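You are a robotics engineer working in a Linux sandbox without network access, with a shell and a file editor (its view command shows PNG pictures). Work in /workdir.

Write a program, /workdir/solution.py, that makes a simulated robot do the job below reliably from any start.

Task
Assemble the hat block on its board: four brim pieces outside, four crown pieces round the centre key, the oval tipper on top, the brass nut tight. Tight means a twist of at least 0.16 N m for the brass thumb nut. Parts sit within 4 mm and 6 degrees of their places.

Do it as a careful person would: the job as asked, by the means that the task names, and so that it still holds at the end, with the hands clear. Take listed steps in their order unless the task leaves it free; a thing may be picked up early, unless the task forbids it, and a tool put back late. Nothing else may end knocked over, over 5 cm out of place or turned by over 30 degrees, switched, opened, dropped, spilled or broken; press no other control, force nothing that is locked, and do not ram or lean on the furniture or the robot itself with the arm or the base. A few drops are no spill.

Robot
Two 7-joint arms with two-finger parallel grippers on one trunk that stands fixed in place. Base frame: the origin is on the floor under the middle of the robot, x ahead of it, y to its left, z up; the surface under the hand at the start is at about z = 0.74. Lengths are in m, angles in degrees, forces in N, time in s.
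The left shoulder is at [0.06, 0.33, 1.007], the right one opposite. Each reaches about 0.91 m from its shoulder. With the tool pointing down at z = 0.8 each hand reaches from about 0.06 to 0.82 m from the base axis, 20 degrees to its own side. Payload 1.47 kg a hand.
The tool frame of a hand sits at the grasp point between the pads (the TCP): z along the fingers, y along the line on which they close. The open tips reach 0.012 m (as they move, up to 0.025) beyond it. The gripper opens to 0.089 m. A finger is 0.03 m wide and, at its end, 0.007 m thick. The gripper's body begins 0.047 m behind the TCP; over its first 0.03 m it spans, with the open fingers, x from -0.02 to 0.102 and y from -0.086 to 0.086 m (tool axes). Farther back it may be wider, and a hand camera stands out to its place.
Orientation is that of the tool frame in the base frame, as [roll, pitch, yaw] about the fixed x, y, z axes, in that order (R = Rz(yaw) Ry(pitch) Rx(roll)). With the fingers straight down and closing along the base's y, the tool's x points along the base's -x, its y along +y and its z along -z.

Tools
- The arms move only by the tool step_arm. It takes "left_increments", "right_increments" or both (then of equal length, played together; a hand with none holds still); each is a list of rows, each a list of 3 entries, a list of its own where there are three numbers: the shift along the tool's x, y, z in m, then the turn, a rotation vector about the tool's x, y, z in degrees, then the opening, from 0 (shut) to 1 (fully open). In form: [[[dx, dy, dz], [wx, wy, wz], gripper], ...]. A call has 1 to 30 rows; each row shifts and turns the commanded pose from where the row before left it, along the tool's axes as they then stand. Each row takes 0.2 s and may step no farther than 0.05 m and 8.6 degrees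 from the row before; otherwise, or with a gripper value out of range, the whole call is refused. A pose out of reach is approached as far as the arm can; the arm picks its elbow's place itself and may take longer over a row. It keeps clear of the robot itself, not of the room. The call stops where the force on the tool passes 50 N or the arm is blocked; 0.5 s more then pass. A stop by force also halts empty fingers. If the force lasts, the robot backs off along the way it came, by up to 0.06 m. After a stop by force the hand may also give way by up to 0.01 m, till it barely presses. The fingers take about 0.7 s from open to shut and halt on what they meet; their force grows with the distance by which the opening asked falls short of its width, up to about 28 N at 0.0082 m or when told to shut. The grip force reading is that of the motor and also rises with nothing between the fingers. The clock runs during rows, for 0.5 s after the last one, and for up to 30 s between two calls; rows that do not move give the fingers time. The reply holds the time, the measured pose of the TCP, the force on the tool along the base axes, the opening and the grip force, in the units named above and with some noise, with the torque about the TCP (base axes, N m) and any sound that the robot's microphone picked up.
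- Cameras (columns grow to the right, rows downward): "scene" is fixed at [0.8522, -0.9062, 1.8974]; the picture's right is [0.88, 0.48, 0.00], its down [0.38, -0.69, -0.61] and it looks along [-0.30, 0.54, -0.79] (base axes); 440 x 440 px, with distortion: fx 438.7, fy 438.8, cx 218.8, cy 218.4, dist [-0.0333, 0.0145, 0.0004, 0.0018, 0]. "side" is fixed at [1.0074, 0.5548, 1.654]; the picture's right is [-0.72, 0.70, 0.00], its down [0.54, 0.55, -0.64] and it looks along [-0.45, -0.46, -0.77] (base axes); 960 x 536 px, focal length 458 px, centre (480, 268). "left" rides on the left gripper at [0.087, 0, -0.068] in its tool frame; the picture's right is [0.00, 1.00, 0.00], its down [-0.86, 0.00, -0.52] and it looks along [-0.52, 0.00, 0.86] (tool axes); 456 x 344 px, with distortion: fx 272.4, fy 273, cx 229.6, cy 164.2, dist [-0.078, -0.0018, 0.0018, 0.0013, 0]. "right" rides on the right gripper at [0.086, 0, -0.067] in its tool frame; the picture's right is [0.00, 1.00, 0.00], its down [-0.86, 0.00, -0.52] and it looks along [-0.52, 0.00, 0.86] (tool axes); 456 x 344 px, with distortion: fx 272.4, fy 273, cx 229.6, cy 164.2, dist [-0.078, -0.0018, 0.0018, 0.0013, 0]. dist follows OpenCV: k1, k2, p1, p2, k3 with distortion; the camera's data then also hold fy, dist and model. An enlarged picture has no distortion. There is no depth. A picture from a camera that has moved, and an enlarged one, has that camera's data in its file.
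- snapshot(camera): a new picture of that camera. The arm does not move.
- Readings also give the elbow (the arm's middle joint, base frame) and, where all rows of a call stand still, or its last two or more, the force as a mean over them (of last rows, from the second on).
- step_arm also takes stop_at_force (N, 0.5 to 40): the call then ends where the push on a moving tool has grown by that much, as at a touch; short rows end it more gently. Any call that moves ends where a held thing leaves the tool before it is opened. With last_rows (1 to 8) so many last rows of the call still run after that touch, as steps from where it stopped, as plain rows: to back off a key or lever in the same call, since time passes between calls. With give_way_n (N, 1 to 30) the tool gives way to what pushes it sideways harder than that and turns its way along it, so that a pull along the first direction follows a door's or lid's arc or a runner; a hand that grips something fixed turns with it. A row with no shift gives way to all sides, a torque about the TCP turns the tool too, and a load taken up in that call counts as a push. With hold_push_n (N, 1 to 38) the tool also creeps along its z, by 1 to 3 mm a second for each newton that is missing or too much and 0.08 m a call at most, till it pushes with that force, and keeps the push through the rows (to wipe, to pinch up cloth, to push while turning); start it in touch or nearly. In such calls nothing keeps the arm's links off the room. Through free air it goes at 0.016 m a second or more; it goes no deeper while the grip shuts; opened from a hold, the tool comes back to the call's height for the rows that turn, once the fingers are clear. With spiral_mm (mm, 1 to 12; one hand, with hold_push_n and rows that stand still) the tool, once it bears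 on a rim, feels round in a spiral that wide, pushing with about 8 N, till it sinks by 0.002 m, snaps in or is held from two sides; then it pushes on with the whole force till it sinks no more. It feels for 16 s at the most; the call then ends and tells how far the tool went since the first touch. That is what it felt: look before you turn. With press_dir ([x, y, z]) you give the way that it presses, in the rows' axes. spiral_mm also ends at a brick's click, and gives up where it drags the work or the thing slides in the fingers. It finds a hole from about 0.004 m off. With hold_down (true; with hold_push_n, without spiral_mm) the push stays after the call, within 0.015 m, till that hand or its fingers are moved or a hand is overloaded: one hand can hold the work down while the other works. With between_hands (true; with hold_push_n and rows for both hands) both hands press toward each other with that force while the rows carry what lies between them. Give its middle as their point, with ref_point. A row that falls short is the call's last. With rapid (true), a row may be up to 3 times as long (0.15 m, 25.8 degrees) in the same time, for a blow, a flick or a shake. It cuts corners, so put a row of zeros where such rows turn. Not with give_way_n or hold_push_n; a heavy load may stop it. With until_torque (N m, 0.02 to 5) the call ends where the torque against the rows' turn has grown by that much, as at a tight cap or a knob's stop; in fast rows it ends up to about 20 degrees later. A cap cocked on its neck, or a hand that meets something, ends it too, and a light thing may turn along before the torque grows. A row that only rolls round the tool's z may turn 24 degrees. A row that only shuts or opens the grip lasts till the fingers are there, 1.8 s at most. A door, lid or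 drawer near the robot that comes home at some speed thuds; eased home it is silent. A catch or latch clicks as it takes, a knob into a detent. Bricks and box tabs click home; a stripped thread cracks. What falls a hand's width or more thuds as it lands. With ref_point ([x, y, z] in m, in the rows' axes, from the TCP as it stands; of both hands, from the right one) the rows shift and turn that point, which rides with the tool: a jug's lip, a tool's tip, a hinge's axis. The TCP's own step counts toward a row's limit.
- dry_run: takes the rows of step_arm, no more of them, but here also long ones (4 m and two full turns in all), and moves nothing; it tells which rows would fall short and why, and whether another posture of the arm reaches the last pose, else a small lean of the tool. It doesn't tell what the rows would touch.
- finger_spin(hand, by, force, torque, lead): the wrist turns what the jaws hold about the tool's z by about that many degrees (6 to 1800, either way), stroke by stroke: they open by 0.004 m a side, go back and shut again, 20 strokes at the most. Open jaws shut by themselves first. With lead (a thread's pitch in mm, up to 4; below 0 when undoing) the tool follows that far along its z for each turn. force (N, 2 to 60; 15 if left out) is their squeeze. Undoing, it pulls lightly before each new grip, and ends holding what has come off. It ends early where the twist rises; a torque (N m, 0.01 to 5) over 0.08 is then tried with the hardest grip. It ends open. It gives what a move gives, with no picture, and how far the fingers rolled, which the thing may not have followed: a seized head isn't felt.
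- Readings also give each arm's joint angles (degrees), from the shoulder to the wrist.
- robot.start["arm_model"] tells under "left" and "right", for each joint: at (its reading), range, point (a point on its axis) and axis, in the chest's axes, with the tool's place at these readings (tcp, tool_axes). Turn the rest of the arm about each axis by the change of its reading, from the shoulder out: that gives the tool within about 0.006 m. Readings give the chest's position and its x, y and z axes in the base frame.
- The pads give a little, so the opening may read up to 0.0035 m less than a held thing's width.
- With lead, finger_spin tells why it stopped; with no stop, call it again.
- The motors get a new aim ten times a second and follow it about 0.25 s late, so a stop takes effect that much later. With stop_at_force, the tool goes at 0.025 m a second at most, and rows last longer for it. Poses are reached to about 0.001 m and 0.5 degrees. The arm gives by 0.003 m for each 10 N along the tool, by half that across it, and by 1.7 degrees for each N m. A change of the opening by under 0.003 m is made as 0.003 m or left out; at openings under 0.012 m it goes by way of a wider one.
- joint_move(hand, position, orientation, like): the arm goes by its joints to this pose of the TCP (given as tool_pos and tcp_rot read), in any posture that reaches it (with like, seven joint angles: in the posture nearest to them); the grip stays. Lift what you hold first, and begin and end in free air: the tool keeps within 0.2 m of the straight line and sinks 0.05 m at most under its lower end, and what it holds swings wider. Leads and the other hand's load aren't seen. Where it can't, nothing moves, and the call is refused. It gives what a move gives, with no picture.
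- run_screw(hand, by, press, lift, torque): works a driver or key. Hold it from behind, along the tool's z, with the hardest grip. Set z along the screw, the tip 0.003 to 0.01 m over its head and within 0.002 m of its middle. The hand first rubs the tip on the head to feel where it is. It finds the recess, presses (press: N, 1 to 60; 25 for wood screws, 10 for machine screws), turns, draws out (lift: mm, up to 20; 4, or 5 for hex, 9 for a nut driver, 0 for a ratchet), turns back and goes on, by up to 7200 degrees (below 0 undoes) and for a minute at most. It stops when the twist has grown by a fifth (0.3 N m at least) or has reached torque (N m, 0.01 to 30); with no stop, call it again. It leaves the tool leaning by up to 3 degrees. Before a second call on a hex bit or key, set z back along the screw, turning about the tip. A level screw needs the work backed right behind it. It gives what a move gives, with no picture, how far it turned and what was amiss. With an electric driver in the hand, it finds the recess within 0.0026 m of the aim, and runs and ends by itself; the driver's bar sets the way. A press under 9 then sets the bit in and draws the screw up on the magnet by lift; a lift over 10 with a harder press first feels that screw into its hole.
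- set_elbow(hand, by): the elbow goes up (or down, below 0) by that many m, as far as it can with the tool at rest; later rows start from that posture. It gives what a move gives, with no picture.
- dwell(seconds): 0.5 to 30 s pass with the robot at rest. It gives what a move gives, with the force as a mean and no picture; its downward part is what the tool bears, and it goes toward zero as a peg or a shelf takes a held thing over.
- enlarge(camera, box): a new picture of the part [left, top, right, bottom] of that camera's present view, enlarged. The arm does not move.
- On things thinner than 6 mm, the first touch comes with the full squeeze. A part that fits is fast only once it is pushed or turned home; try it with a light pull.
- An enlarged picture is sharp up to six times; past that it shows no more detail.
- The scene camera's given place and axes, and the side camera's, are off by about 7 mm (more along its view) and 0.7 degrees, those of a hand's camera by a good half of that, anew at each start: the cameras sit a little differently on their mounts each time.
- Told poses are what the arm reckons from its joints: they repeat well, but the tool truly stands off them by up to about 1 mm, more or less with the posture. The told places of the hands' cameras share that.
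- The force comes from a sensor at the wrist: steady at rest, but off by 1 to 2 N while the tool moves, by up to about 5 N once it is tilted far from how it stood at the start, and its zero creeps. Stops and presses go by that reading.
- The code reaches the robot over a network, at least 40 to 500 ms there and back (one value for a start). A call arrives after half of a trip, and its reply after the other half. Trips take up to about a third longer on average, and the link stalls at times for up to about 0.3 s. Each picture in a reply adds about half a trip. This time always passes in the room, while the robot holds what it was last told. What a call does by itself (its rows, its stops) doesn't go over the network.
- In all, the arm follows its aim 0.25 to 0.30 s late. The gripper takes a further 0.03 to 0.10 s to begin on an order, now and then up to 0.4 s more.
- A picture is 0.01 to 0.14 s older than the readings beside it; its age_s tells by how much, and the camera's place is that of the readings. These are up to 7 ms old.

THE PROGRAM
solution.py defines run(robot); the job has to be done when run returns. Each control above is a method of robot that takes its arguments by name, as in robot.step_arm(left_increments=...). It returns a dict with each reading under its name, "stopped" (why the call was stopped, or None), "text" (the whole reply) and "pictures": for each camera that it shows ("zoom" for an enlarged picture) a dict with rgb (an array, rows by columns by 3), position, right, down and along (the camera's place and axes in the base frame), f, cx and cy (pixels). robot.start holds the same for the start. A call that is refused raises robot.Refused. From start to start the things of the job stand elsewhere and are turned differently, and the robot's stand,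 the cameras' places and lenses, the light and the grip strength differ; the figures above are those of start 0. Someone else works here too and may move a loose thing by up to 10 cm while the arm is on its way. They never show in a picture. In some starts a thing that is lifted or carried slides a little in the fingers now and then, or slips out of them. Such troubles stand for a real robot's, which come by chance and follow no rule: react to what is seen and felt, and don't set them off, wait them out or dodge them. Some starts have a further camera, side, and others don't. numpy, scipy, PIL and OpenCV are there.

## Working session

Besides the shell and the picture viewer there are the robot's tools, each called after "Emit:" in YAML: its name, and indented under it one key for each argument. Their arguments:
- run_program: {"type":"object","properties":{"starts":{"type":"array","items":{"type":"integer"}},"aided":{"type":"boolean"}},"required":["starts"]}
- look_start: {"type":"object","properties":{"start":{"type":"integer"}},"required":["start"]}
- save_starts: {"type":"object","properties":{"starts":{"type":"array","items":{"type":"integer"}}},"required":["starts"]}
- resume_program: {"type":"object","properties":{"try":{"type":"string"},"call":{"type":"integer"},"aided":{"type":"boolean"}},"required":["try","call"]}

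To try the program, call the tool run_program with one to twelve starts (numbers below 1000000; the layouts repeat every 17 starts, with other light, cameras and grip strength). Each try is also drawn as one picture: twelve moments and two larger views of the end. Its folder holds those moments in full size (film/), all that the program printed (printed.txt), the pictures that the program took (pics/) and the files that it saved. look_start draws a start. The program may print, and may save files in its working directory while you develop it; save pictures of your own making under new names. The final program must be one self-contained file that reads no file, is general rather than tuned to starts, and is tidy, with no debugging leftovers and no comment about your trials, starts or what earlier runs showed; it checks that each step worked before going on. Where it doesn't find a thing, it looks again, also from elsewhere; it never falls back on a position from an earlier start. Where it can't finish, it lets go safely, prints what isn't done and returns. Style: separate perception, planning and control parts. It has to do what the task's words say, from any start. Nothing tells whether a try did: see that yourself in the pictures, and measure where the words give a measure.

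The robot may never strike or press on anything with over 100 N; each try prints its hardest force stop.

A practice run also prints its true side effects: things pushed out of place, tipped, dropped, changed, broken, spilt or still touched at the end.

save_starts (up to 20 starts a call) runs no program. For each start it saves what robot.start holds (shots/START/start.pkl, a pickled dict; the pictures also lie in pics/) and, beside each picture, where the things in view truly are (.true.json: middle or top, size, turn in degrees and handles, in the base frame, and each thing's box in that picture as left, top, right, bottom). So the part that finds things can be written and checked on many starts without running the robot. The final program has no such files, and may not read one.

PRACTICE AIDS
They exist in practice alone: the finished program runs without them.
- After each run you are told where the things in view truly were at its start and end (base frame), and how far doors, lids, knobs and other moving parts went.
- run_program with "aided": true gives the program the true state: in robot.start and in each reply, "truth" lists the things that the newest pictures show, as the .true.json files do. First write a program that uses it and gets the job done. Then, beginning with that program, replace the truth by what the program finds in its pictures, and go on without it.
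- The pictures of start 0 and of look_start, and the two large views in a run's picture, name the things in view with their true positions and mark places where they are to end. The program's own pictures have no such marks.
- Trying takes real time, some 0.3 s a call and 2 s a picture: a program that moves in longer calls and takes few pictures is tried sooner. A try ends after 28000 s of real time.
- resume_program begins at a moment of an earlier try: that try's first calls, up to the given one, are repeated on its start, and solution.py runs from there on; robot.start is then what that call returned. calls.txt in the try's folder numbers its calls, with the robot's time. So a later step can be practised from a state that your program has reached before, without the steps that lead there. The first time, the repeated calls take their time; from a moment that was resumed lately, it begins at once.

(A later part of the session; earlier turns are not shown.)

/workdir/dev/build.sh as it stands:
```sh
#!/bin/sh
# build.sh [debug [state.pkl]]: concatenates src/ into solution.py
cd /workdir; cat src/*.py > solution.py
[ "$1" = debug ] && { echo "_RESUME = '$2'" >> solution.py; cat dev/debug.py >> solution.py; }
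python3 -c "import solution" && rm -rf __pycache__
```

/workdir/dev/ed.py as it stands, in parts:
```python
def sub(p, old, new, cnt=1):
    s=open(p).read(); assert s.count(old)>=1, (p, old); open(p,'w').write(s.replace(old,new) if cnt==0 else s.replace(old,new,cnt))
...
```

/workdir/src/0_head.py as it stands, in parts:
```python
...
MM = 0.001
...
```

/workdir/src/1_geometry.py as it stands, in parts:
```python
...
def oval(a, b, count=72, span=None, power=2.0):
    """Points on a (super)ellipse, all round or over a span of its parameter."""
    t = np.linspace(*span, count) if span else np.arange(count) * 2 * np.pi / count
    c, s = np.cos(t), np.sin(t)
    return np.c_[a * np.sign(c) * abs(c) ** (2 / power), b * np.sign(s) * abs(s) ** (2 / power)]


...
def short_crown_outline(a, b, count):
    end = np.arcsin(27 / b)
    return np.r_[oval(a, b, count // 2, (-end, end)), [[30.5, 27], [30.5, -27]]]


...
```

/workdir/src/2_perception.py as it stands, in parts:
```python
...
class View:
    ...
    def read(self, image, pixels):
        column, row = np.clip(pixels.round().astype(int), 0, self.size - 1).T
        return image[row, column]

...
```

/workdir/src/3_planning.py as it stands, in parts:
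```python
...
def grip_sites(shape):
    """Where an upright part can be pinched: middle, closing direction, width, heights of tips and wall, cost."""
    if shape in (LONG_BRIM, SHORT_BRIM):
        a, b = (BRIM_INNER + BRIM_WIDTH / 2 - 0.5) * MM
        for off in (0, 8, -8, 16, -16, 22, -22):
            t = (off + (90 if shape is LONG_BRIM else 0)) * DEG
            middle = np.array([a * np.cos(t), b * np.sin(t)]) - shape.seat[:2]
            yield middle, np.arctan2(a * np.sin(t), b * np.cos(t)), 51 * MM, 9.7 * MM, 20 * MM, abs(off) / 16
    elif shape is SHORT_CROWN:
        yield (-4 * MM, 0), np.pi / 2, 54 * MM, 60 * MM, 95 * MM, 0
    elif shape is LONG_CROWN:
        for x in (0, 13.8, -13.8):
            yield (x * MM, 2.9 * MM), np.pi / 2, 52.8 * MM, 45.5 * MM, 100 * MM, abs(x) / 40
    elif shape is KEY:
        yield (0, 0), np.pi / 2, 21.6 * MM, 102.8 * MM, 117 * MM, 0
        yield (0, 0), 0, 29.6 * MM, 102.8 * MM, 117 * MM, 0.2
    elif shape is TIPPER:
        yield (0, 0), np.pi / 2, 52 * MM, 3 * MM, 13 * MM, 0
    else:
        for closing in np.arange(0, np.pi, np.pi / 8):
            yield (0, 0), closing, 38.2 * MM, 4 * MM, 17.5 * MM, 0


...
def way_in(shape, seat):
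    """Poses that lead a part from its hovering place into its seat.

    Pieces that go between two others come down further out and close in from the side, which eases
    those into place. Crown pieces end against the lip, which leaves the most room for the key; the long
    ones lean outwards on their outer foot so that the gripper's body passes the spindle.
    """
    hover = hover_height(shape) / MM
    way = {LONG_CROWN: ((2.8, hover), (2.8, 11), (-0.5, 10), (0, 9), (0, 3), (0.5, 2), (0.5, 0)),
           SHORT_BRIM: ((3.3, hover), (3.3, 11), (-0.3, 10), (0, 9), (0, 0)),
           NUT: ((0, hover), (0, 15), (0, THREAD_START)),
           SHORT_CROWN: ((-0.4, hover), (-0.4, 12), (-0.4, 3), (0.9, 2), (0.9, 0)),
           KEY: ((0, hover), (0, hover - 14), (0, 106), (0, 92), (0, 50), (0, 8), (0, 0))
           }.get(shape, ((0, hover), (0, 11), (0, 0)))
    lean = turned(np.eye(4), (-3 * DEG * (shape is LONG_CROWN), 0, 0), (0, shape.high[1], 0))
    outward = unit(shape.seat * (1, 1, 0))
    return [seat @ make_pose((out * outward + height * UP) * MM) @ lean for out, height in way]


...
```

```bash
cd /workdir && cat dev/debug.py; cat dev/lib.py; cat dev/t6.py; cat dev/t4.py; cat dev/ed.py; cat dev/show.sh; ls runs; ls dev
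```

```text
# ---- dev wrapper ----
import pickle, time, traceback, os
from PIL import Image
_S = dict(n=0, t=0, truth=[], views=[])
_NAMES={'block board':BOARD,'long brim piece':LONG_BRIM,'short brim piece':SHORT_BRIM,'short crown piece':SHORT_CROWN,'long crown piece':LONG_CROWN,'centre key block':KEY,'oval tipper':TIPPER,'brass thumb nut':NUT}
_print = print
def log(*a): _print('[%d %.0f]' % (_S['n'], _S['t']), *a, flush=True)
print = lambda *a: log('SAY', *a)
def _six(P): return '(%s|%s)' % (' '.join('%.1f' % v for v in P[:3, 3] * 1e3), ' '.join('%.1f' % v for v in turn_between(np.eye(4), P) / DEG))
def _diff(A, B): return '(%s|%s)' % (' '.join('%.1f' % v for v in (A - B)[:3, 3] * 1e3), ' '.join('%.1f' % v for v in turn_between(B, A) / DEG))
def _overlay(v, things, others, sc=2):
    im = cv2.resize(v.rgb, None, fx=sc, fy=sc, interpolation=cv2.INTER_CUBIC)
    for c in contours_of([v], things, others, 1 * MM):
        for u, s in zip(c.pixels, c.support()):
            cv2.circle(im, tuple(np.round(((u + .5) * sc - .5) * 8).astype(int)), 7, (0, 255, 255) if s > .4 else (255, 0, 0), -1, cv2.LINE_AA, 3)
    return im
def _save(tag, views, things, others):
    if len(views) > 2: return
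    Image.fromarray(np.hstack([cv2.resize(_overlay(v, things, others), (912, 688)) for v in views])).save('o%03d_%s.jpg' % (_S['n'], tag), quality=85)
def _true_rel():
    T = [t for t in _S['truth'] if t['name'] in _NAMES]
    b = [t for t in T if t['name'] == 'block board']
    if not b: return ''
    b = b[0]; B = flat_pose(*b['centre'][:2], .74, b['yaw'] * DEG); out = []
    for t in T:
        s = _NAMES[t['name']]; c = apply(inverse(B), np.array(t['centre']))
        if s is BOARD or np.hypot(*c[:2]) > .16: continue
        k = min((0, 1), key=lambda k: np.linalg.norm(c * [1 - 2 * k, 1 - 2 * k, 1] - s.seat - s.middle))
        d = (c * [1 - 2 * k, 1 - 2 * k, 1] - s.seat - s.middle) * 1e3
        out.append('%s(%.1f %.1f %.1f|%.0f t%s)' % (''.join(w[0] for w in s.name.split()), *d, (t['yaw'] - b['yaw'] + 90) % 180 - 90, t.get('tilt')))
    return 'TRUE board %s %s ' % (b['centre'][:2], b['yaw']) + ' '.join(out)
class _Robot:
    def __init__(s, r): s.r = r; s.start = r.start; s.Refused = r.Refused
    def __getattr__(s, name):
        f = getattr(s.r, name)
        def g(**k):
            _S['n'] += 1
            rep = f(**k)
            _S['t'] = rep.get('time', _S['t'])
            if name in ('step_arm', 'joint_move', 'finger_spin'):
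                h = k.get('hand') or [x for x in HANDS if x + '_increments' in k][0]
                M = make_pose(rep[h + '_tool_pos'], Rotation.from_euler('xyz', rep[h + '_tcp_rot'], degrees=True).as_rotvec())
                C = _S.get('cmd' + h, M)
                if name == 'joint_move': C = make_pose(k['position'], Rotation.from_euler('xyz', k['orientation'], degrees=True).as_rotvec())
                elif name == 'step_arm' and not rep['stopped']:
                    for r in k[h + '_increments']: C = C @ make_pose(r[0], np.array(r[1]) * DEG)
                else: C = M
                _S['cmd' + h] = C; _S['e'] = _diff(M, C)
            if rep.get('truth'): _S['truth'] = rep['truth']
            if rep.get('stopped'): log('  stopped', name, rep['stopped'][:150])
            if name == 'finger_spin' or 'spiral_mm' in k: log('  spin', [l for l in rep['text'].split('\n') if not l.startswith(('left', 'right', 'chest', 'time')) or l.startswith(h + '_f') or l.startswith(h + '_t') or l.startswith(h + '_w')], rep['stopped'])
            elif 'sound' in rep.get('text', '') or 'heard' in rep.get('text', ''): log('  sound', [l for l in rep['text'].split('\n') if 'sound' in l or 'heard' in l])
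            return rep
        return g
def _wrap(owner, name, after):
    f = owner[name] if isinstance(owner, dict) else getattr(owner, name)
    def g(*a, **k):
        t0 = time.process_time(); r = f(*a, **k); _S['cpu'] = time.process_time() - t0; after(r, *a, **k); return r
    if isinstance(owner, dict): owner[name] = g
    else: setattr(owner, name, g)
def _move(m):
    y, t = split_turn(m.grip.pose); return '%s %s at %s c%.1f p%.0f r%.0f g(%.0f,%.0f) o%.0f %s' % (m.thing.shape.name, m.hand, m.thing.middle[:2].round(3), m.grip.cost, t[1] / DEG, t[0] / DEG, *(m.grip.pose[:2, 3] * 1e3), m.opening * 1e3, 'seat%s' % m.goal[:2, 3].round(2) if m.seating else 'FETCH%s' % m.goal[:2, 3].round(2))
def _plan(r, job, shape): _S['grip'] = r.grip.pose; log('PLAN', _move(r), 'cpu %.1f' % _S['cpu'])
_SH = {s.name: s for s in (BOARD, HAT, *PARTS)}
def _dump(job):
    sc = job.scene; pk = lambda L: [(t.shape.name, t.pose) for t in L]
    pickle.dump(dict(board=sc.board and sc.board.pose, mounted=pk(sc.mounted), loose=pk(sc.loose), by=pk(sc.bystanders), haunts=sc.haunts, cams={h: (a.camera.offset, a.camera.tint) for h, a in job.rig.arms.items()}), open('state%04d.pkl' % _S['n'], 'wb'))
def _restore(job):
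    d = pickle.load(open(_RESUME, 'rb')); sc = job.scene; un = lambda L: [Thing(_SH[n], p) for n, p in L]
    sc.board = Thing(BOARD, d['board']); sc.mounted, sc.loose, sc.bystanders, sc.haunts = un(d['mounted']), un(d['loose']), un(d['by']), d['haunts']
    for h, a in job.rig.arms.items(): a.camera.offset, a.camera.tint = d['cams'][h]
    _S['n'] = int(_RESUME[-8:-4]); job.rounds = 1
_plan0 = Job.plan
def _plan1(job, *a): _dump(job); return _plan0(job, *a)
Job.plan = _plan1
if _RESUME: Job.get_bearings = _restore
_wrap(Job, 'plan', _plan)
_wrap(Arm, 'square_up', lambda r, arm, target: log('  square', _diff(arm.pose, target)))
_wrap(Arm, 'feel', lambda r, arm, target, *a, **k: log('  feel', 'TOUCH' if r else '', _diff(arm.pose, target), 'e', _S['e'], arm.force, arm.rig.readings[arm.hand + '_joint angles'] if r else ''))
_wrap(Arm, 'set_gap', lambda r, arm, gap: log('  gap %.1f -> %.1f' % (gap * 1e3, arm.gap * 1e3), 'e', _S['e'], arm.force))
def _look(r, arm, *a, **k):
    _S['last'] = r
    _S['views'].append((_S['n'], arm.hand, arm.pose, arm.gap, arm.load and arm.load.pose, arm.camera.offset, arm.camera.tint, [dict(rgb=v.rgb, told=v.told, focal=v.focal, centre=v.centre, lens=v.lens) for v in r], _S['truth'], [(t.shape.name, t.pose, t in _S['job'].scene.mounted) for t in _S['job'].scene.things], arm.load and arm.load.shape.name))
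_wrap(Arm, 'look', _look)
def _held(r, views, held, tool, others):
    log('  held %.2f' % r, _six(inverse(tool) @ held.pose @ _S['grip']), 'cpu %.1f' % _S['cpu']); _S['held'] = held
    _save('held', views, [held], [held, *others])
_wrap(globals(), 'measure_held', _held)
def _asm(r, sc, views, held=(), **k):
    B = sc.board.pose
    log('  asm', r, '%.2f' % (sc.assembly_sureness(views, held) or 0), (B[:3, 3] * 1e3).round(1), '%.2f' % (yaw_of(B) / DEG), ' '.join(_six(inverse(min(sc.seats(t.shape), key=lambda s: sum(pose_gap(s, t.pose)))) @ t.pose).replace(' 0.0|0.0 0.0', '|').replace('-0.0', '0.0') for t in sc.mounted[-3:]), 'cpu %.1f' % _S['cpu'])
    _save('asm', views, [*sc.assembly, *held], [*sc.things, *held])
_wrap(Scene, 'measure_assembly', _asm)
def _loose(r, sc, views, thing, held=(), **k):
    if len(views) <= 2:
        log('  loose', r and '%.2f' % r, (thing.middle * 1e3).round(1), '%.1f' % (yaw_of(thing.pose) / DEG)); _save('loose', views, [thing], sc.things)
_wrap(Scene, 'measure_loose', _loose)
_wrap(Scene, 'update', lambda r, sc, views, *a: log('UPDATE', r, len(views), 'missing', [s.name for s in sc.missing(*a)], 'cpu %.1f' % _S['cpu']))
_wrap(Job, 'inspect', lambda r, job, *a: log('INSP', ' '.join('%.2f' % (sureness(_S['last'], t, job.scene.things) or -1) for t in job.scene.mounted), _true_rel()))
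_wrap(Scene, 'measure_nut', lambda r, sc, views: (log('  nut', r and '%.1f' % (r * 1e3), '%.2f' % (sureness(views, sc.mounted[-1], sc.things) or -1), _true_rel().split('tn')[-1]), _save('nut', views, sc.assembly, sc.things)))
def _say(*a):
    log('SAY', *a)
    log('  TRUTH', ' '.join('%s%s y%s t%s' % (''.join(w[0] for w in t['name'].split()), t['centre'], t.get('yaw'), t.get('tilt')) for t in _S['truth'] if t['name'] in _NAMES and t.get('tilt')))
print = _say
_wrap(Job, 'get_bearings', lambda r, job: log('CAL', *[_six(a.camera.offset) for a in job.rig.arms.values()]))
_wrap(Arm, 'wiggle', lambda r, arm: log('  WIGGLE', r, arm.force))
_init = Job.__init__
def _new(self, robot): _S['job'] = self; _init(self, robot)
Job.__init__ = _new
_run = run
def run(robot):
    try: _run(_Robot(robot))
    except Exception: _print(traceback.format_exc())
    finally: pickle.dump(_S['views'], open('views.pkl', 'wb'))
    log('END', _true_rel())
    _print(' ' * 2600)
import sys,pickle,glob,time,os
from PIL import Image, ImageDraw
_g=globals()
for f in sorted(glob.glob('/workdir/src/*.py')): exec(compile(open(f).read(),f,'exec'),_g)
def load(s): return pickle.load(open(f'/workdir/runs/007_start{s}/data.pkl','rb'))
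STARTS=[0,1,2,5,6,8,10,11,13,37]
NAMES={'block board':BOARD,'long brim piece':LONG_BRIM,'short brim piece':SHORT_BRIM,'short crown piece':SHORT_CROWN,'long crown piece':LONG_CROWN,'centre key block':KEY,'oval tipper':TIPPER,'brass thumb nut':NUT,'blocked hat':HAT}
def true_things(truth):
    out=[]
    for t in truth:
        if t['name'] not in NAMES: continue
        s=NAMES[t['name']]; P=flat_pose(0,0,0,t['yaw']*DEG); P[:3,3]=np.array(t['centre'])-P[:3,:3]@s.middle
        if abs(P[2,3]-.74)<.003: P[2,3]=.74
        out.append(Thing(s,P))
    return out
def pic(rep): return list(rep['pictures'].values())[0]
def mont(ims,out='/workdir/m1.png',cols=3,scale=1.0):
    ims=[Image.fromarray(i).convert('RGB') for i in ims]
    w=int(max(i.width for i in ims)*scale); h=int(max(i.height for i in ims)*scale)
    W=Image.new('RGB',(w*cols,h*((len(ims)+cols-1)//cols)))
    for k,i in enumerate(ims):
        i=i.resize((int(i.width*scale),int(i.height*scale)),Image.BICUBIC)
        ImageDraw.Draw(i).text((3,3),str(k),fill=(255,255,0))
        W.paste(i,((k%cols)*w,(k//cols)*h))
    W.save(out)
def tool_of(rep,h):
    return make_pose(rep[h+'_tool_pos'],Rotation.from_euler('xyz',rep[h+'_tcp_rot'],degrees=True).as_rotvec())
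def views_of(s):
    d=load(s); cams={k:Camera() for k in('left','right','scene','side')}; V=[]
    for kind,cam,mv,sn in d[1:]:
        g=[apply(tool_of(mv,cam),c) for c in gripper_solid(mv[cam+'_finger_gap']).in_view] if cam in HANDS else []
        v=View(cams[cam],pic(sn),g); v.kind=kind; v.name=cam; v.truth=true_things(sn['truth']); V.append(v)
    for k,c in cams.items(): c.tint=table_tint([v for v in V if v.name==k])
    return V,cams
def classes(v):
    im=np.zeros_like(v.rgb)
    for k,c in dict(table=(60,120,60),dark=(0,0,160),brass=(255,255,0),wood=(255,220,160),red=(255,0,0),purple=(255,0,255)).items(): im[v.colours[k]]=c
    im[~v.clear]=v.rgb[~v.clear]; return im
def overlay(v,things,others=None,sc=2):
    im=cv2.resize(v.rgb,None,fx=sc,fy=sc,interpolation=cv2.INTER_CUBIC)
    for c in contours_of([v],things,things if others is None else others,1*MM):
        for u,s in zip(c.pixels,c.support()):
            cv2.circle(im,tuple(np.round(((u+.5)*sc-.5)*8).astype(int)),7,(0,255,255) if s>.4 else (255,0,0),-1,cv2.LINE_AA,3)
    return im
SH={s.name:s for s in (BOARD,HAT,*PARTS)}
class Shot:
    """One logged look of a debug run."""
    def __init__(s,e):
        s.n,s.hand,s.tool,s.gap,lp,off,tint,vs,s.truth,things,ln=e
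        s.cam=Camera(); s.cam.offset,s.cam.tint=off,tint; g=[apply(s.tool,c) for c in gripper_solid(s.gap).in_view]; s.views=[]
        for d in vs:
            T=d['told']; s.views.append(View(s.cam,dict(rgb=d['rgb'],position=T[:3,3],right=T[:3,0],down=T[:3,1],along=T[:3,2],f=d['focal'][0],fy=d['focal'][1],cx=d['centre'][0],cy=d['centre'][1],dist=d['lens']),g))
        s.held=Thing(SH[ln],s.tool@lp) if ln else None
        s.scene=Scene()
        for nm,P,m in things:
            t=Thing(SH[nm],P)
            s.scene.mounted.append(t) if m else s.scene.add([t])
def shots(run): return {e[0]:Shot(e) for e in pickle.load(open(glob.glob(f'/workdir/runs/{run}*/views.pkl')[0],'rb'))}
# finder test on the survey of a debug run: t6.py RUN [first last]
exec(open('/workdir/dev/lib.py').read())
def err(t,truth):
    c=[x for x in truth if x.shape is t.shape]
    if not c: return '?'
    x=min(c,key=lambda x:np.linalg.norm(x.middle-t.middle)); k=2*np.pi/t.shape.period
    return '%s(%.0f,%.0f,%.0f)'%(''.join(w[0] for w in t.shape.name.split()),*((t.middle-x.middle)[:2]*1e3),wrap((yaw_of(t.pose)-yaw_of(x.pose))*k)/k/DEG)
def survey_of(run,first=0,count=14):
    S=shots(run); ks=sorted(S)[first:first+count]; cams={h:Camera() for h in HANDS}; V=[]; T={}
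    for k in ks:
        for v in S[k].views: v.camera=cams[S[k].hand]; V.append(v)
        for t in S[k].truth: T[(t['name'],tuple(t['centre']))]=t
    for c in cams.values(): c.tint=table_tint([v for v in V if v.camera is c])
    return V,cams,true_things(T.values())
def off(c): return np.r_[c.offset[:3,3]*1e3,Rotation.from_matrix(c.offset[:3,:3]).as_rotvec()/DEG].round(1)
def test(V,cams,T):
    t0=time.time()
    plain=guess_things(V,[LONG_BRIM,LONG_BRIM,LONG_CROWN,LONG_CROWN,SHORT_BRIM,SHORT_BRIM])
    print('  guess',' '.join(err(t,T) for t in plain))
    calibrate(V,plain,(12,9,6,4,3,2)); print('  cal',*map(off,cams.values()))
    th=find_things(V,[BOARD,HAT,*PARTS]); calibrate(V,th,(3,2,1.5,1)); print('  cal',*map(off,cams.values()))
    print('  ',len(th),' '.join(err(t,T)+'%.2f'%(sureness(V,t,th) or 0) for t in th),'%.0fs'%(time.time()-t0),flush=True)
if __name__=='__main__':
    for a in sys.argv[1:]:
        print(a)
        if len(a)>2: test(*survey_of(a))
        else:
            V,c=views_of(int(a)); V=[v for v in V if v.name in HANDS]; test(V,{h:c[h] for h in HANDS},V[0].truth)
exec(open('/workdir/dev/lib.py').read())
def scene_of(s):
    st=pickle.load(open(f'/workdir/shots/{s}/start.pkl','rb')); T={}
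    import json
    for f in glob.glob(f'/workdir/shots/{s}/pics/*.true.json'):
        j=json.load(open(f)); j=j if isinstance(j,list) else [v for v in j.values() if isinstance(v,list)][0]
        for t in j: T[(t['name'],tuple(t['centre']))]=t
    sc=Scene(); sc.add(true_things(T.values()))
    if not sc.bystanders: sc.add([Thing(HAT,flat_pose(sc.board.pose[0,3]+.33,sc.board.pose[1,3],.74,0))])
    return sc
def describe(m):
    y,t=split_turn(m.grip.pose); return '%s %s c%.1f p%.0f r%.0f at(%.0f,%.0f) o%.0f %s'%(m.thing.shape.name[:9],m.hand[0],m.grip.cost,t[1]/DEG,t[0]/DEG,*(m.grip.pose[:2,3]*1e3),m.opening*1e3,'' if m.seating else 'FETCH%s'%m.goal[:2,3].round(2))
def play(sc,verbose=True):
    out=[]; t0=time.time()
    for shape in PARTS:
        for k in range(3):
            th=[t for t in sc.loose if t.shape is shape]
            m=next(filter(None,possible_moves(sc,shape,Counter())),None)
            if not m: out.append('FAIL '+shape.name); sc.loose.remove(th[0]); sc.mounted.append(Thing(shape,sc.free_seats(shape)[0])); break
            if verbose or m.grip.cost>1.2 or not m.seating: out.append(describe(m))
            m.thing.pose=m.goal
            if m.seating: sc.loose.remove(m.thing); sc.mounted.append(m.thing); break
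    return '%.0fs '%(time.time()-t0)+' | '.join(out)
if __name__=='__main__':
    for s in map(int,sys.argv[1:]): print(s,play(scene_of(s),s==0),flush=True)
def sub(p, old, new, cnt=1):
    s=open(p).read(); assert s.count(old)>=1, (p, old); open(p,'w').write(s.replace(old,new) if cnt==0 else s.replace(old,new,cnt))
def between(p, a, b, new):
    s=open(p).read(); i=s.index(a); j=s.index(b,i) if b else len(s); open(p,'w').write(s[:i]+new+s[j:])
H,G,P,L,C,J=['/workdir/src/%s.py'%n for n in ('0_head','1_geometry','2_perception','3_planning','4_control','5_job')]
D='/workdir/dev/debug.py'
#!/bin/sh
# show.sh DIR FROM TO : the log between two calls
awk -F'[[ ]' -v a=${2:-0} -v b=${3:-99999} '($2>=a && $2<=b) || !/^\[/' runs/$1*/printed.txt | grep -v '^ *$' | grep -v 'force on the tool changed' | sed 's/ cpu [0-9.]*$//; s/ e ([^)]*)//; s/-0\.0\b/0/g; s/\b0\.0\b/0/g' | cut -c1-${W:-200}
002_start1
003_start0
004_start0
005_start0
006_start0
007_start0
007_start1
007_start10
007_start11
007_start13
007_start2
007_start37
007_start5
007_start6
007_start8
008_start1
009_start1
010_start1
011_start1
012_start1
013_start1
014_start1
015_start1
016_start1
017_start6
017_start8
018_start6
019_start6
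020_start6
021_start12
021_start14
021_start3
021_start4
021_start7
021_start9
022_start12
022_start14
022_start15
022_start3
base.py
build.sh
col.py
debug.py
dm.py
ed.py
exp1.py
exp2.py
fit0.py
g1.py
g2.py
g3.py
g4.py
g5.py
g6.py
g7.py
g8.py
g9.py
gather.py
held.sh
lib.py
mont.py
pb.pkl
pc.pkl
pk.py
show.sh
t1.py
t2.py
t3.py
t4.py
t5.py
t6.py
t7.py
x_nut.py
x_yaw.py
```

```bash
cd /workdir && cat > /tmp/e.py <<'EOF'
exec(open('/workdir/dev/ed.py').read())
sub(G,"""    end = np.arcsin(27 / b)
    return np.r_[oval(a, b, count // 2, (-end, end)), [[30.5, 27], [30.5, -27]]]""","""    end = np.arcsin(27.35 / b)
    return np.r_[oval(a, b, count // 2, (-end, end)), [[30.5, 27.35], [30.5, -27.35]]]""")
sub(L,"(-0.5, 10), (0, 9), (0, 3), (0.5, 2)","(-0.3, 10), (0, 9), (0, 3), (0.5, 2)")
sub(L,"np.pi / 2, 54 * MM, 60 * MM","np.pi / 2, 54.7 * MM, 60 * MM")
EOF
python3 /tmp/e.py && dev/build.sh debug
```

```text
(no output)
```

Emit:
run_program:
  starts: [0,1,2,5,8,10,11,13,15,16]
  aided: true

```text
start 0: the program ran to its end; ended at 722 s after 353 calls; force stops 0; side effects: none; picture: runs/023_start0/film.png
truly, at the start (base frame, m): block board middle [0.48, 0.046, 0.817], turned -90.0 degrees; long brim piece middle [0.367, 0.357, 0.751], turned -91.0 degrees; long brim piece middle [0.491, 0.375, 0.751], turned 95.0 degrees; short brim piece middle [0.781, 0.25, 0.751], turned -97.0 degrees; short brim piece middle [0.753, 0.477, 0.751], turned -47.0 degrees; short crown piece middle [0.412, -0.235, 0.79], turned -83.0 degrees; short crown piece middle [0.35, -0.347, 0.79], turned 151.0 degrees; long crown piece middle [0.556, -0.203, 0.79], turned -13.0 degrees; long crown piece middle [0.631, -0.454, 0.79], turned 15.0 degrees;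 centre key block middle [0.332, -0.469, 0.798], turned -177.0 degrees; oval tipper middle [0.335, -0.199, 0.75], turned 90.0 degrees; brass thumb nut middle [0.43, -0.391, 0.75], turned -8.0 degrees; blocked hat middle [0.81, 0.05, 0.792], turned -90.0 degrees
truly, at the end (base frame, m): block board middle [0.48, 0.046, 0.817], turned -90.0 degrees; long brim piece middle [0.388, 0.05, 0.771], turned 88.0 degrees; long brim piece middle [0.574, 0.048, 0.771], turned -89.0 degrees; short brim piece middle [0.481, -0.073, 0.771], turned -89.0 degrees; short brim piece middle [0.477, 0.168, 0.784], turned 92.0 degrees; short crown piece middle [0.412, -0.235, 0.79], turned -83.0 degrees; short crown piece middle [0.35, -0.347, 0.79], turned 151.0 degrees; long crown piece middle [0.556, -0.203, 0.79], turned -13.0 degrees; long crown piece middle [0.631, -0.454, 0.79], turned 15.0 degrees; centre key block middle [0.332, -0.469, 0.798], turned -177.0 degrees; oval tipper middle [0.335, -0.199, 0.75], turned 90.0 degrees; brass thumb nut middle [0.43, -0.391, 0.75], turned -8.0 degrees

start 1: the program ran to its end; ended at 1014 s after 503 calls; force stops 0; side effects: none; picture: runs/023_start1/film.png
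truly, at the start (base frame, m): block board middle [0.537, 0.072, 0.817], turned -87.0 degrees; long brim piece middle [0.38, 0.411, 0.751], turned -87.0 degrees; long brim piece middle [0.53, 0.398, 0.751], turned -84.0 degrees; short brim piece middle [0.69, 0.338, 0.751], turned -116.0 degrees; short brim piece middle [0.72, 0.555, 0.751], turned 172.0 degrees; short crown piece middle [0.456, -0.488, 0.79], turned 149.0 degrees; short crown piece middle [0.54, -0.208, 0.79], turned -86.0 degrees; long crown piece middle [0.687, -0.191, 0.79], turned 7.0 degrees; long crown piece middle [0.696, -0.292, 0.79], turned -174.0 degrees; centre key block middle [0.62, -0.445, 0.798], turned 161.0 degrees; oval tipper middle [0.399, -0.225, 0.75], turned -91.0 degrees; brass thumb nut middle [0.47, -0.293, 0.75], turned 175.0 degrees
truly, at the end (base frame, m): block board middle [0.537, 0.072, 0.817], turned -87.0 degrees; long brim piece middle [0.445, 0.067, 0.771], turned 93.0 degrees; long brim piece middle [0.629, 0.077, 0.771], turned -87.0 degrees; short brim piece middle [0.544, -0.047, 0.771], turned -87.0 degrees; short brim piece middle [0.531, 0.191, 0.771], turned 93.0 degrees; short crown piece middle [0.54, 0.008, 0.81], turned -87.0 degrees; short crown piece middle [0.534, 0.136, 0.81], turned 93.0 degrees; long crown piece middle [0.483, 0.07, 0.81], turned 92.0 degrees; long crown piece middle [0.592, 0.075, 0.81], turned -87.0 degrees; centre key block middle [0.538, 0.073, 0.818], turned -87.0 degrees; oval tipper middle [0.538, 0.073, 0.87], turned -87.0 degrees; brass thumb nut middle [0.537, 0.072, 0.891], turned -176.0 degrees

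start 2: the program ran to its end; ended at 1079 s after 556 calls; force stops 0; side effects: none; picture: runs/023_start2/film.png
truly, at the start (base frame, m): block board middle [0.43, 0.086, 0.817], turned -91.0 degrees; long brim piece middle [0.31, 0.443, 0.751], turned -92.0 degrees; long brim piece middle [0.459, 0.399, 0.751], turned -96.0 degrees; short brim piece middle [0.667, 0.335, 0.751], turned -97.0 degrees; short brim piece middle [0.634, 0.556, 0.751], turned 147.0 degrees; short crown piece middle [0.466, -0.162, 0.79], turned 121.0 degrees; short crown piece middle [0.55, -0.414, 0.79], turned -130.0 degrees; long crown piece middle [0.713, -0.141, 0.79], turned -119.0 degrees; long crown piece middle [0.501, -0.295, 0.79], turned -166.0 degrees; centre key block middle [0.35, -0.411, 0.798], turned 177.0 degrees; oval tipper middle [0.251, -0.262, 0.75], turned -69.0 degrees; brass thumb nut middle [0.333, -0.204, 0.75], turned 86.0 degrees; blocked hat middle [0.76, 0.1, 0.792], turned -90.0 degrees
truly, at the end (base frame, m): block board middle [0.43, 0.086, 0.817], turned -91.0 degrees; long brim piece middle [0.338, 0.088, 0.771], turned 89.0 degrees; long brim piece middle [0.523, 0.083, 0.771], turned -92.0 degrees; short brim piece middle [0.428, -0.032, 0.771], turned -91.0 degrees; short brim piece middle [0.433, 0.205, 0.771], turned 89.0 degrees; short crown piece middle [0.431, 0.151, 0.81], turned 89.0 degrees; short crown piece middle [0.428, 0.022, 0.81], turned -91.0 degrees; long crown piece middle [0.375, 0.088, 0.81], turned 89.0 degrees; long crown piece middle [0.485, 0.085, 0.81], turned -91.0 degrees; centre key block middle [0.43, 0.087, 0.818], turned -90.0 degrees; oval tipper middle [0.43, 0.088, 0.87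], turned 90.0 degrees; brass thumb nut middle [0.43, 0.086, 0.891], turned 98.0 degrees

start 5: the program ran to its end; ended at 830 s after 534 calls; force stops 0; side effects: none; picture: runs/023_start5/film.png
truly, at the start (base frame, m): block board middle [0.476, 0.145, 0.817], turned -3.0 degrees; long brim piece middle [0.358, 0.454, 0.751], turned -88.0 degrees; long brim piece middle [0.492, 0.469, 0.751], turned -102.0 degrees; short brim piece middle [0.695, 0.345, 0.751], turned 90.0 degrees; short brim piece middle [0.804, 0.545, 0.751], turned 5.0 degrees; short crown piece middle [0.44, -0.073, 0.79], turned -109.0 degrees; short crown piece middle [0.466, -0.169, 0.79], turned -29.0 degrees; long crown piece middle [0.619, -0.177, 0.79], turned -28.0 degrees; long crown piece middle [0.614, -0.333, 0.79], turned 151.0 degrees; centre key block middle [0.388, -0.342, 0.798], turned 158.0 degrees; oval tipper middle [0.316, -0.101, 0.75], turned -95.0 degrees; brass thumb nut middle [0.403, -0.263, 0.75], turned -170.0 degrees; blocked hat middle [0.81, 0.15, 0.792], turned -90.0 degrees
truly, at the end (base frame, m): block board middle [0.476, 0.145, 0.817], turned -3.0 degrees; long brim piece middle [0.482, 0.238, 0.771], turned -3.0 degrees; long brim piece middle [0.47, 0.053, 0.771], turned 177.0 degrees; short brim piece middle [0.595, 0.139, 0.771], turned -3.0 degrees; short brim piece middle [0.356, 0.151, 0.771], turned 177.0 degrees; short crown piece middle [0.411, 0.148, 0.81], turned 177.0 degrees; short crown piece middle [0.54, 0.142, 0.81], turned -3.0 degrees; long crown piece middle [0.479, 0.2, 0.81], turned -3.0 degrees; long crown piece middle [0.473, 0.091, 0.81], turned 177.0 degrees; centre key block middle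 [0.593, -0.061, 0.77], turned 29.0 degrees; oval tipper middle [0.316, -0.101, 0.75], turned -95.0 degrees; brass thumb nut middle [0.403, -0.263, 0.75], turned -170.0 degrees

start 8: the program ran to its end; ended at 946 s after 491 calls; force stops 0; side effects: none; picture: runs/023_start8/film.png
truly, at the start (base frame, m): block board middle [0.596, 0.098, 0.817], turned -99.0 degrees; long brim piece middle [0.413, 0.444, 0.751], turned 91.0 degrees; long brim piece middle [0.558, 0.457, 0.751], turned -72.0 degrees; short brim piece middle [0.822, 0.369, 0.751], turned 67.0 degrees; short brim piece middle [0.742, 0.55, 0.751], turned -138.0 degrees; short crown piece middle [0.519, -0.149, 0.79], turned -86.0 degrees; short crown piece middle [0.518, -0.291, 0.79], turned 54.0 degrees; long crown piece middle [0.774, -0.133, 0.79], turned 175.0 degrees; long crown piece middle [0.702, -0.272, 0.79], turned -161.0 degrees; centre key block middle [0.704, -0.408, 0.798], turned 123.0 degrees; oval tipper middle [0.378, -0.202, 0.75], turned 113.0 degrees; brass thumb nut middle [0.521, -0.39, 0.75], turned -144.0 degrees
truly, at the end (base frame, m): block board middle [0.596, 0.098, 0.817], turned -99.0 degrees; long brim piece middle [0.688, 0.083, 0.771], turned -99.0 degrees; long brim piece middle [0.505, 0.112, 0.771], turned 81.0 degrees; short brim piece middle [0.615, 0.215, 0.771], turned 81.0 degrees; short brim piece middle [0.578, -0.02, 0.771], turned -99.0 degrees; short crown piece middle [0.586, 0.034, 0.81], turned -99.0 degrees; short crown piece middle [0.606, 0.161, 0.81], turned 81.0 degrees; long crown piece middle [0.65, 0.089, 0.81], turned -99.0 degrees; long crown piece middle [0.542, 0.106, 0.81], turned 81.0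 degrees; centre key block middle [0.596, 0.098, 0.818], turned -99.0 degrees; oval tipper middle [0.597, 0.098, 0.87], turned -98.0 degrees; brass thumb nut middle [0.596, 0.098, 0.891], turned -107.0 degrees

start 10: the program ran to its end; ended at 1167 s after 507 calls; force stops 0; side effects: none; picture: runs/023_start10/film.png
truly, at the start (base frame, m): block board middle [0.424, 0.085, 0.817], turned 87.0 degrees; long brim piece middle [0.28, 0.425, 0.751], turned -89.0 degrees; long brim piece middle [0.442, 0.442, 0.751], turned 94.0 degrees; short brim piece middle [0.676, 0.389, 0.751], turned 92.0 degrees; short brim piece middle [0.617, 0.567, 0.751], turned 124.0 degrees; short crown piece middle [0.448, -0.162, 0.79], turned 49.0 degrees; short crown piece middle [0.294, -0.43, 0.79], turned 95.0 degrees; long crown piece middle [0.634, -0.151, 0.79], turned -173.0 degrees; long crown piece middle [0.533, -0.292, 0.79], turned -179.0 degrees; centre key block middle [0.377, -0.343, 0.798], turned -83.0 degrees; oval tipper middle [0.317, -0.168, 0.75], turned -86.0 degrees; brass thumb nut middle [0.23, 0.036, 0.75], turned 138.0 degrees; blocked hat middle [0.76, 0.1, 0.792], turned -90.0 degrees
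truly, at the end (base frame, m): block board middle [0.424, 0.085, 0.817], turned 87.0 degrees; long brim piece middle [0.331, 0.09, 0.771], turned 87.0 degrees; long brim piece middle [0.517, 0.081, 0.771], turned -93.0 degrees; short brim piece middle [0.431, 0.204, 0.771], turned 87.0 degrees; short brim piece middle [0.417, -0.034, 0.771], turned -93.0 degrees; short crown piece middle [0.428, 0.15, 0.81], turned 87.0 degrees; short crown piece middle [0.42, 0.021, 0.81], turned -93.0 degrees; long crown piece middle [0.369, 0.089, 0.81], turned 86.0 degrees; long crown piece middle [0.478, 0.083, 0.81], turned -93.0 degrees; centre key block middle [0.424, 0.086, 0.818], turned 87.0 degrees; oval tipper middle [0.423, 0.086, 0.87], turned -92.0 degrees; brass thumb nut middle [0.424, 0.085, 0.891], turned 178.0 degrees

start 11: the program ran to its end; ended at 1044 s after 536 calls; force stops 0; side effects: none; picture: runs/023_start11/film.png
truly, at the start (base frame, m): block board middle [0.486, 0.167, 0.817], turned -90.0 degrees; long brim piece middle [0.392, 0.544, 0.751], turned -96.0 degrees; long brim piece middle [0.525, 0.503, 0.751], turned -91.0 degrees; short brim piece middle [0.7, 0.425, 0.751], turned 98.0 degrees; short brim piece middle [0.699, 0.577, 0.751], turned 74.0 degrees; short crown piece middle [0.488, -0.046, 0.79], turned -84.0 degrees; short crown piece middle [0.454, -0.137, 0.79], turned -76.0 degrees; long crown piece middle [0.642, -0.066, 0.79], turned 14.0 degrees; long crown piece middle [0.56, -0.25, 0.79], turned 72.0 degrees; centre key block middle [0.431, -0.303, 0.798], turned 8.0 degrees; oval tipper middle [0.348, -0.101, 0.75], turned -92.0 degrees; brass thumb nut middle [0.364, -0.22, 0.75],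 turned -119.0 degrees
truly, at the end (base frame, m): block board middle [0.486, 0.167, 0.817], turned -90.0 degrees; long brim piece middle [0.393, 0.167, 0.771], turned 90.0 degrees; long brim piece middle [0.578, 0.167, 0.771], turned -90.0 degrees; short brim piece middle [0.485, 0.286, 0.771], turned 90.0 degrees; short brim piece middle [0.487, 0.048, 0.771], turned -90.0 degrees; short crown piece middle [0.486, 0.103, 0.81], turned -90.0 degrees; short crown piece middle [0.486, 0.231, 0.81], turned 90.0 degrees; long crown piece middle [0.431, 0.167, 0.81], turned 90.0 degrees; long crown piece middle [0.54, 0.168, 0.81], turned -90.0 degrees; centre key block middle [0.486, 0.167, 0.818], turned 91.0 degrees; oval tipper middle [0.486, 0.168, 0.87], turned -89.0 degrees; brass thumb nut middle [0.486, 0.167, 0.891], turned -88.0 degrees

start 13: the program ran to its end; ended at 980 s after 538 calls; force stops 0; side effects: none; picture: runs/023_start13/film.png
truly, at the start (base frame, m): block board middle [0.45, -0.02, 0.817], turned -90.0 degrees; long brim piece middle [0.336, 0.331, 0.751], turned -102.0 degrees; long brim piece middle [0.524, 0.321, 0.751], turned -112.0 degrees; short brim piece middle [0.837, 0.275, 0.751], turned 92.0 degrees; short brim piece middle [0.612, 0.534, 0.751], turned -92.0 degrees; short crown piece middle [0.531, -0.327, 0.79], turned 151.0 degrees; short crown piece middle [0.362, -0.373, 0.79], turned 179.0 degrees; long crown piece middle [0.665, -0.231, 0.79], turned -177.0 degrees; long crown piece middle [0.746, -0.374, 0.79], turned -54.0 degrees; centre key block middle [0.558, -0.54, 0.798], turned -49.0 degrees; oval tipper middle [0.325, -0.261, 0.75], turned -56.0 degrees; brass thumb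 nut middle [0.29, -0.489, 0.75], turned 0.0 degrees
truly, at the end (base frame, m): block board middle [0.45, -0.02, 0.817], turned -90.0 degrees; long brim piece middle [0.543, -0.019, 0.771], turned -90.0 degrees; long brim piece middle [0.357, -0.022, 0.771], turned 91.0 degrees; short brim piece middle [0.449, 0.1, 0.771], turned 91.0 degrees; short brim piece middle [0.451, -0.14, 0.771], turned -90.0 degrees; short crown piece middle [0.45, 0.044, 0.81], turned 90.0 degrees; short crown piece middle [0.45, -0.084, 0.81], turned -90.0 degrees; long crown piece middle [0.505, -0.02, 0.81], turned -90.0 degrees; long crown piece middle [0.635, -0.406, 0.767], turned 18.0 degrees; centre key block middle [0.558, -0.54, 0.798], turned -49.0 degrees; oval tipper middle [0.325, -0.261, 0.75], turned -56.0 degrees; brass thumb nut middle [0.29, -0.489, 0.75], turned 0.0 degrees

start 15: the program ran to its end; ended at 1046 s after 576 calls; force stops 0; side effects: none; picture: runs/023_start15/film.png
truly, at the start (base frame, m): block board middle [0.479, 0.132, 0.817], turned 173.0 degrees; long brim piece middle [0.352, 0.47, 0.751], turned -91.0 degrees; long brim piece middle [0.484, 0.494, 0.751], turned -82.0 degrees; short brim piece middle [0.669, 0.433, 0.751], turned 85.0 degrees; short brim piece middle [0.652, 0.607, 0.751], turned 93.0 degrees; short crown piece middle [0.431, -0.174, 0.79], turned 122.0 degrees; short crown piece middle [0.617, -0.332, 0.79], turned -150.0 degrees; long crown piece middle [0.589, -0.093, 0.79], turned 9.0 degrees; long crown piece middle [0.686, -0.239, 0.79], turned -6.0 degrees; centre key block middle [0.363, -0.368, 0.798], turned -116.0 degrees; oval tipper middle [0.321, -0.189, 0.75], turned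 101.0 degrees; brass thumb nut middle [0.511, -0.194, 0.75], turned -9.0 degrees; blocked hat middle [0.81, 0.15, 0.792], turned -90.0 degrees
truly, at the end (base frame, m): block board middle [0.479, 0.132, 0.817], turned 173.0 degrees; long brim piece middle [0.469, 0.04, 0.771], turned 174.0 degrees; long brim piece middle [0.491, 0.224, 0.771], turned -7.0 degrees; short brim piece middle [0.598, 0.118, 0.771], turned -6.0 degrees; short brim piece middle [0.36, 0.146, 0.771], turned 174.0 degrees; short crown piece middle [0.543, 0.125, 0.81], turned -6.0 degrees; short crown piece middle [0.416, 0.139, 0.81], turned 174.0 degrees; long crown piece middle [0.473, 0.078, 0.81], turned 173.0 degrees; long crown piece middle [0.485, 0.186, 0.81], turned -6.0 degrees; centre key block middle [0.479, 0.132, 0.818], turned 173.0 degrees; oval tipper middle [0.48, 0.132, 0.87], turned -7.0 degrees; brass thumb nut middle [0.479, 0.132, 0.891], turned -5.0 degrees

start 16: the program ran to its end; ended at 758 s after 433 calls; force stops 0; side effects: none; picture: runs/023_start16/film.png
truly, at the start (base frame, m): block board middle [0.445, 0.088, 0.817], turned -93.0 degrees; long brim piece middle [0.29, 0.403, 0.751], turned -96.0 degrees; long brim piece middle [0.434, 0.399, 0.751], turned -89.0 degrees; short brim piece middle [0.634, 0.364, 0.751], turned 65.0 degrees; short brim piece middle [0.595, 0.576, 0.751], turned 84.0 degrees; short crown piece middle [0.414, -0.137, 0.79], turned -107.0 degrees; short crown piece middle [0.386, -0.24, 0.79], turned 79.0 degrees; long crown piece middle [0.576, -0.129, 0.79], turned -3.0 degrees; long crown piece middle [0.538, -0.301, 0.79], turned -1.0 degrees; centre key block middle [0.426,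 -0.455, 0.798], turned -114.0 degrees; oval tipper middle [0.286, -0.176, 0.75], turned -108.0 degrees; brass thumb nut middle [0.383, -0.355, 0.75], turned 102.0 degrees; blocked hat middle [0.76, 0.1, 0.792], turned -90.0 degrees
truly, at the end (base frame, m): block board middle [0.445, 0.088, 0.817], turned -93.0 degrees; long brim piece middle [0.352, 0.095, 0.771], turned 86.0 degrees; long brim piece middle [0.537, 0.082, 0.771], turned -93.0 degrees; short brim piece middle [0.451, 0.207, 0.771], turned 87.0 degrees; short brim piece middle [0.438, -0.032, 0.771], turned -93.0 degrees; short crown piece middle [0.442, 0.024, 0.81], turned -93.0 degrees; short crown piece middle [0.336, -0.339, 0.781], turned 153.0 degrees; long crown piece middle [0.576, -0.129, 0.79], turned -3.0 degrees; long crown piece middle [0.538, -0.301, 0.79], turned -1.0 degrees; centre key block middle [0.426, -0.455, 0.798], turned -114.0 degrees; oval tipper middle [0.286, -0.176, 0.75], turned -108.0 degrees; brass thumb nut middle [0.386, -0.359, 0.75], turned 101.0 degrees
```

```bash
cd /workdir; for s in 0 1 2 5 8 10 11 13 15 16; do echo "== $s"; grep -E "SAY|TRUTH|Traceback|WIGGLE|sound|left the tool" runs/023_start$s/printed.txt | cut -c1-210 | head -30; done
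```

```text
== 0
[153 327] SAY The short brim piece did not go in; trying again.
[153 327]   TRUTH sbp[0.487, -0.073, 0.772] y-86.0 t1
[198 417]   WIGGLE True [-0.4  0.6  2.6]
[201 438]   WIGGLE False [-0.8  1.6  5.1]
[202 438] SAY The short brim piece did not go in; trying again.
[202 438]   TRUTH sbp[0.474, 0.169, 0.787] y92.0 t11
[211 456]   stopped step_arm stopped in row 1 (left hand): the held thing left the tool; the commanded pose is now the measured one
[211 456]   spin ['left_tool_pos: [0.4795, 0.1805, 0.8198]', 'left_tcp_rot: [176.2, 7.3, -2.8]', 'left_wrist_force: [-0.1, 0.0, 0.0]', 'left_ft_torque: [-0.01, -0.02, 0.0]', 'left_finger_gap: 0.0', 'left_finger
[211 456] SAY Looking again, because the part left the fingers.
[211 456]   TRUTH sbp[0.477, 0.168, 0.784] y92.0 t11
[352 714] SAY Giving up, because the short brim piece was not found.
[352 714]   TRUTH sbp[0.477, 0.168, 0.784] y92.0 t11
[353 722] SAY Not done: a short brim piece is not on the board.
[353 722]   TRUTH sbp[0.477, 0.168, 0.784] y92.0 t11
[353 722] SAY Not done: a short crown piece is not on the board.
[353 722]   TRUTH sbp[0.477, 0.168, 0.784] y92.0 t11
[353 722] SAY Not done: a short crown piece is not on the board.
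[353 722]   TRUTH sbp[0.477, 0.168, 0.784] y92.0 t11
[353 722] SAY Not done: a long crown piece is not on the board.
[353 722]   TRUTH sbp[0.477, 0.168, 0.784] y92.0 t11
[353 722] SAY Not done: a long crown piece is not on the board.
[353 722]   TRUTH sbp[0.477, 0.168, 0.784] y92.0 t11
[353 722] SAY Not done: a centre key is not on the board.
[353 722]   TRUTH sbp[0.477, 0.168, 0.784] y92.0 t11
[353 722] SAY Not done: a tipper is not on the board.
[353 722]   TRUTH sbp[0.477, 0.168, 0.784] y92.0 t11
[353 722] SAY Not done: a thumb nut is not on the board.
[353 722]   TRUTH sbp[0.477, 0.168, 0.784] y92.0 t11
[353 722] SAY Not done: the nut is not tight.
[353 722]   TRUTH sbp[0.477, 0.168, 0.784] y92.0 t11
== 1
[116 222]   WIGGLE True [ 0.4 -0.3  0.2]
[336 593] SAY The long crown piece touched something on its way down; lifting it again.
[336 593]   TRUTH lcp[0.594, 0.072, 0.908] y-87.0 t3
[342 604] SAY The long crown piece touched something on its way down; lifting it again.
[342 604]   TRUTH lcp[0.593, 0.072, 0.908] y-87.0 t3
[401 707]   WIGGLE True [-0.8 -1.6 -0.9]
[503 1014] SAY The hat block is assembled and its nut is tight.
[503 1014]   TRUTH 
== 2
[190 347]   WIGGLE True [-0.3  1.   0. ]
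[404 704] SAY Looking again, because the hand fell short of its aim.
[404 704]   TRUTH 
[423 726] SAY Looking again, because the hand fell short of its aim.
[423 726]   TRUTH 
[453 770] SAY Looking again, because the fingers did not close on the tipper as they should.
[453 770]   TRUTH 
[556 1079] SAY The hat block is assembled and its nut is tight.
[556 1079]   TRUTH 
== 5
[339 545] SAY The long crown piece touched something on its way down; lifting it again.
[339 545]   TRUTH lcp[0.473, 0.201, 0.908] y0.0 t5
[360 576] SAY Looking again, because the hand touched something on its way.
[360 576]   TRUTH 
[392 615]   stopped step_arm stopped in row 18 (right hand): the held thing left the tool; the commanded pose is now the measured one
[392 615]   sound ['heard: thud']
[392 615] SAY Looking again, because the part left the fingers.
[392 615]   TRUTH ckb[0.574, -0.034, 0.781] y137.0 t89
[533 824] SAY Giving up, because the centre key was not found.
[533 824]   TRUTH ckb[0.593, -0.061, 0.77] y29.0 t90
[534 830] SAY Not done: a centre key is not on the board.
[534 830]   TRUTH ckb[0.593, -0.061, 0.77] y29.0 t90
[534 830] SAY Not done: a tipper is not on the board.
[534 830]   TRUTH ckb[0.593, -0.061, 0.77] y29.0 t90
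[534 830] SAY Not done: a thumb nut is not on the board.
[534 830]   TRUTH ckb[0.593, -0.061, 0.77] y29.0 t90
[534 830] SAY Not done: the nut is not tight.
[534 830]   TRUTH ckb[0.593, -0.061, 0.77] y29.0 t90
== 8
[491 946] SAY The hat block is assembled and its nut is tight.
[491 946]   TRUTH 
== 10
[247 515] SAY Looking again, because the short crown piece is not where it was.
[247 515]   TRUTH 
[507 1167] SAY The hat block is assembled and its nut is tight.
[507 1167]   TRUTH 
== 11
[135 243] SAY Looking again, because the short brim piece is not where it was.
[135 243]   TRUTH 
[294 500]   WIGGLE True [0.2 0.2 0.1]
[365 615] SAY The long crown piece touched something on its way down; lifting it again.
[365 615]   TRUTH lcp[0.542, 0.164, 0.908] y-89.0 t2
[425 719]   WIGGLE False [ 0.5 -1.1  4.2]
[426 719] SAY The centre key did not go in; trying again.
[426 719]   TRUTH ckb[0.486, 0.166, 0.918] y90.0 t2
[536 1044] SAY The hat block is assembled and its nut is tight.
[536 1044]   TRUTH 
== 13
[100 202] SAY Looking again, because the long brim piece is not where it was.
[100 202]   TRUTH 
[365 674]   stopped step_arm stopped in row 6 (right hand): the held thing left the tool; the commanded pose is now the measured one
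[365 674] SAY Looking again, because the part left the fingers.
[365 674]   TRUTH 
[396 726]   stopped step_arm stopped in row 13 (right hand): the held thing left the tool; the commanded pose is now the measured one
[396 726]   sound ['heard: thud']
[396 726] SAY Looking again, because the part left the fingers.
[396 726]   TRUTH lcp[0.635, -0.406, 0.767] y18.0 t90
[537 971] SAY Giving up, because the long crown piece was not found.
[537 971]   TRUTH lcp[0.635, -0.406, 0.767] y18.0 t90
[538 980] SAY Not done: a long crown piece is not on the board.
[538 980]   TRUTH lcp[0.635, -0.406, 0.767] y18.0 t90
[538 980] SAY Not done: a centre key is not on the board.
[538 980]   TRUTH lcp[0.635, -0.406, 0.767] y18.0 t90
[538 980] SAY Not done: a tipper is not on the board.
[538 980]   TRUTH lcp[0.635, -0.406, 0.767] y18.0 t90
[538 980] SAY Not done: a thumb nut is not on the board.
[538 980]   TRUTH lcp[0.635, -0.406, 0.767] y18.0 t90
[538 980] SAY Not done: the nut is not tight.
[538 980]   TRUTH lcp[0.635, -0.406, 0.767] y18.0 t90
== 15
[254 410] SAY Looking again, because the short crown piece is not where it was.
[254 410]   TRUTH 
[368 587] SAY The long crown piece touched something on its way down; lifting it again.
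[368 587]   TRUTH lcp[0.484, 0.189, 0.906] y-6.0 t7
[386 612] SAY Looking again, because the hand touched something on its way.
[386 612]   TRUTH scp[0.544, 0.125, 0.81] y-8.0 t1
[510 809]   WIGGLE True [-0.4 -0.4  2.3]
[576 1046] SAY The hat block is assembled and its nut is tight.
[576 1046]   TRUTH 
== 16
[183 333]   stopped step_arm stopped in row 5 (left hand): the held thing left the tool; the commanded pose is now the measured one
[183 333] SAY Looking again, because the part left the fingers.
[183 333]   TRUTH 
[291 511]   stopped step_arm stopped in row 8 (right hand): the held thing left the tool; the commanded pose is now the measured one
[291 511]   sound ['heard: thud']
[291 511] SAY Looking again, because the part left the fingers.
[291 511]   TRUTH scp[0.336, -0.339, 0.781] y153.0 t90
[432 749] SAY Giving up, because the short crown piece was not found.
[432 749]   TRUTH scp[0.336, -0.339, 0.781] y153.0 t90
[433 758] SAY Not done: a short crown piece is not on the board.
[433 758]   TRUTH scp[0.336, -0.339, 0.781] y153.0 t90
[433 758] SAY Not done: a long crown piece is not on the board.
[433 758]   TRUTH scp[0.336, -0.339, 0.781] y153.0 t90
[433 758] SAY Not done: a long crown piece is not on the board.
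[433 758]   TRUTH scp[0.336, -0.339, 0.781] y153.0 t90
[433 758] SAY Not done: a centre key is not on the board.
[433 758]   TRUTH scp[0.336, -0.339, 0.781] y153.0 t90
[433 758] SAY Not done: a tipper is not on the board.
[433 758]   TRUTH scp[0.336, -0.339, 0.781] y153.0 t90
[433 758] SAY Not done: a thumb nut is not on the board.
[433 758]   TRUTH scp[0.336, -0.339, 0.781] y153.0 t90
[433 758] SAY Not done: the nut is not tight.
[433 758]   TRUTH scp[0.336, -0.339, 0.781] y153.0 t90
```

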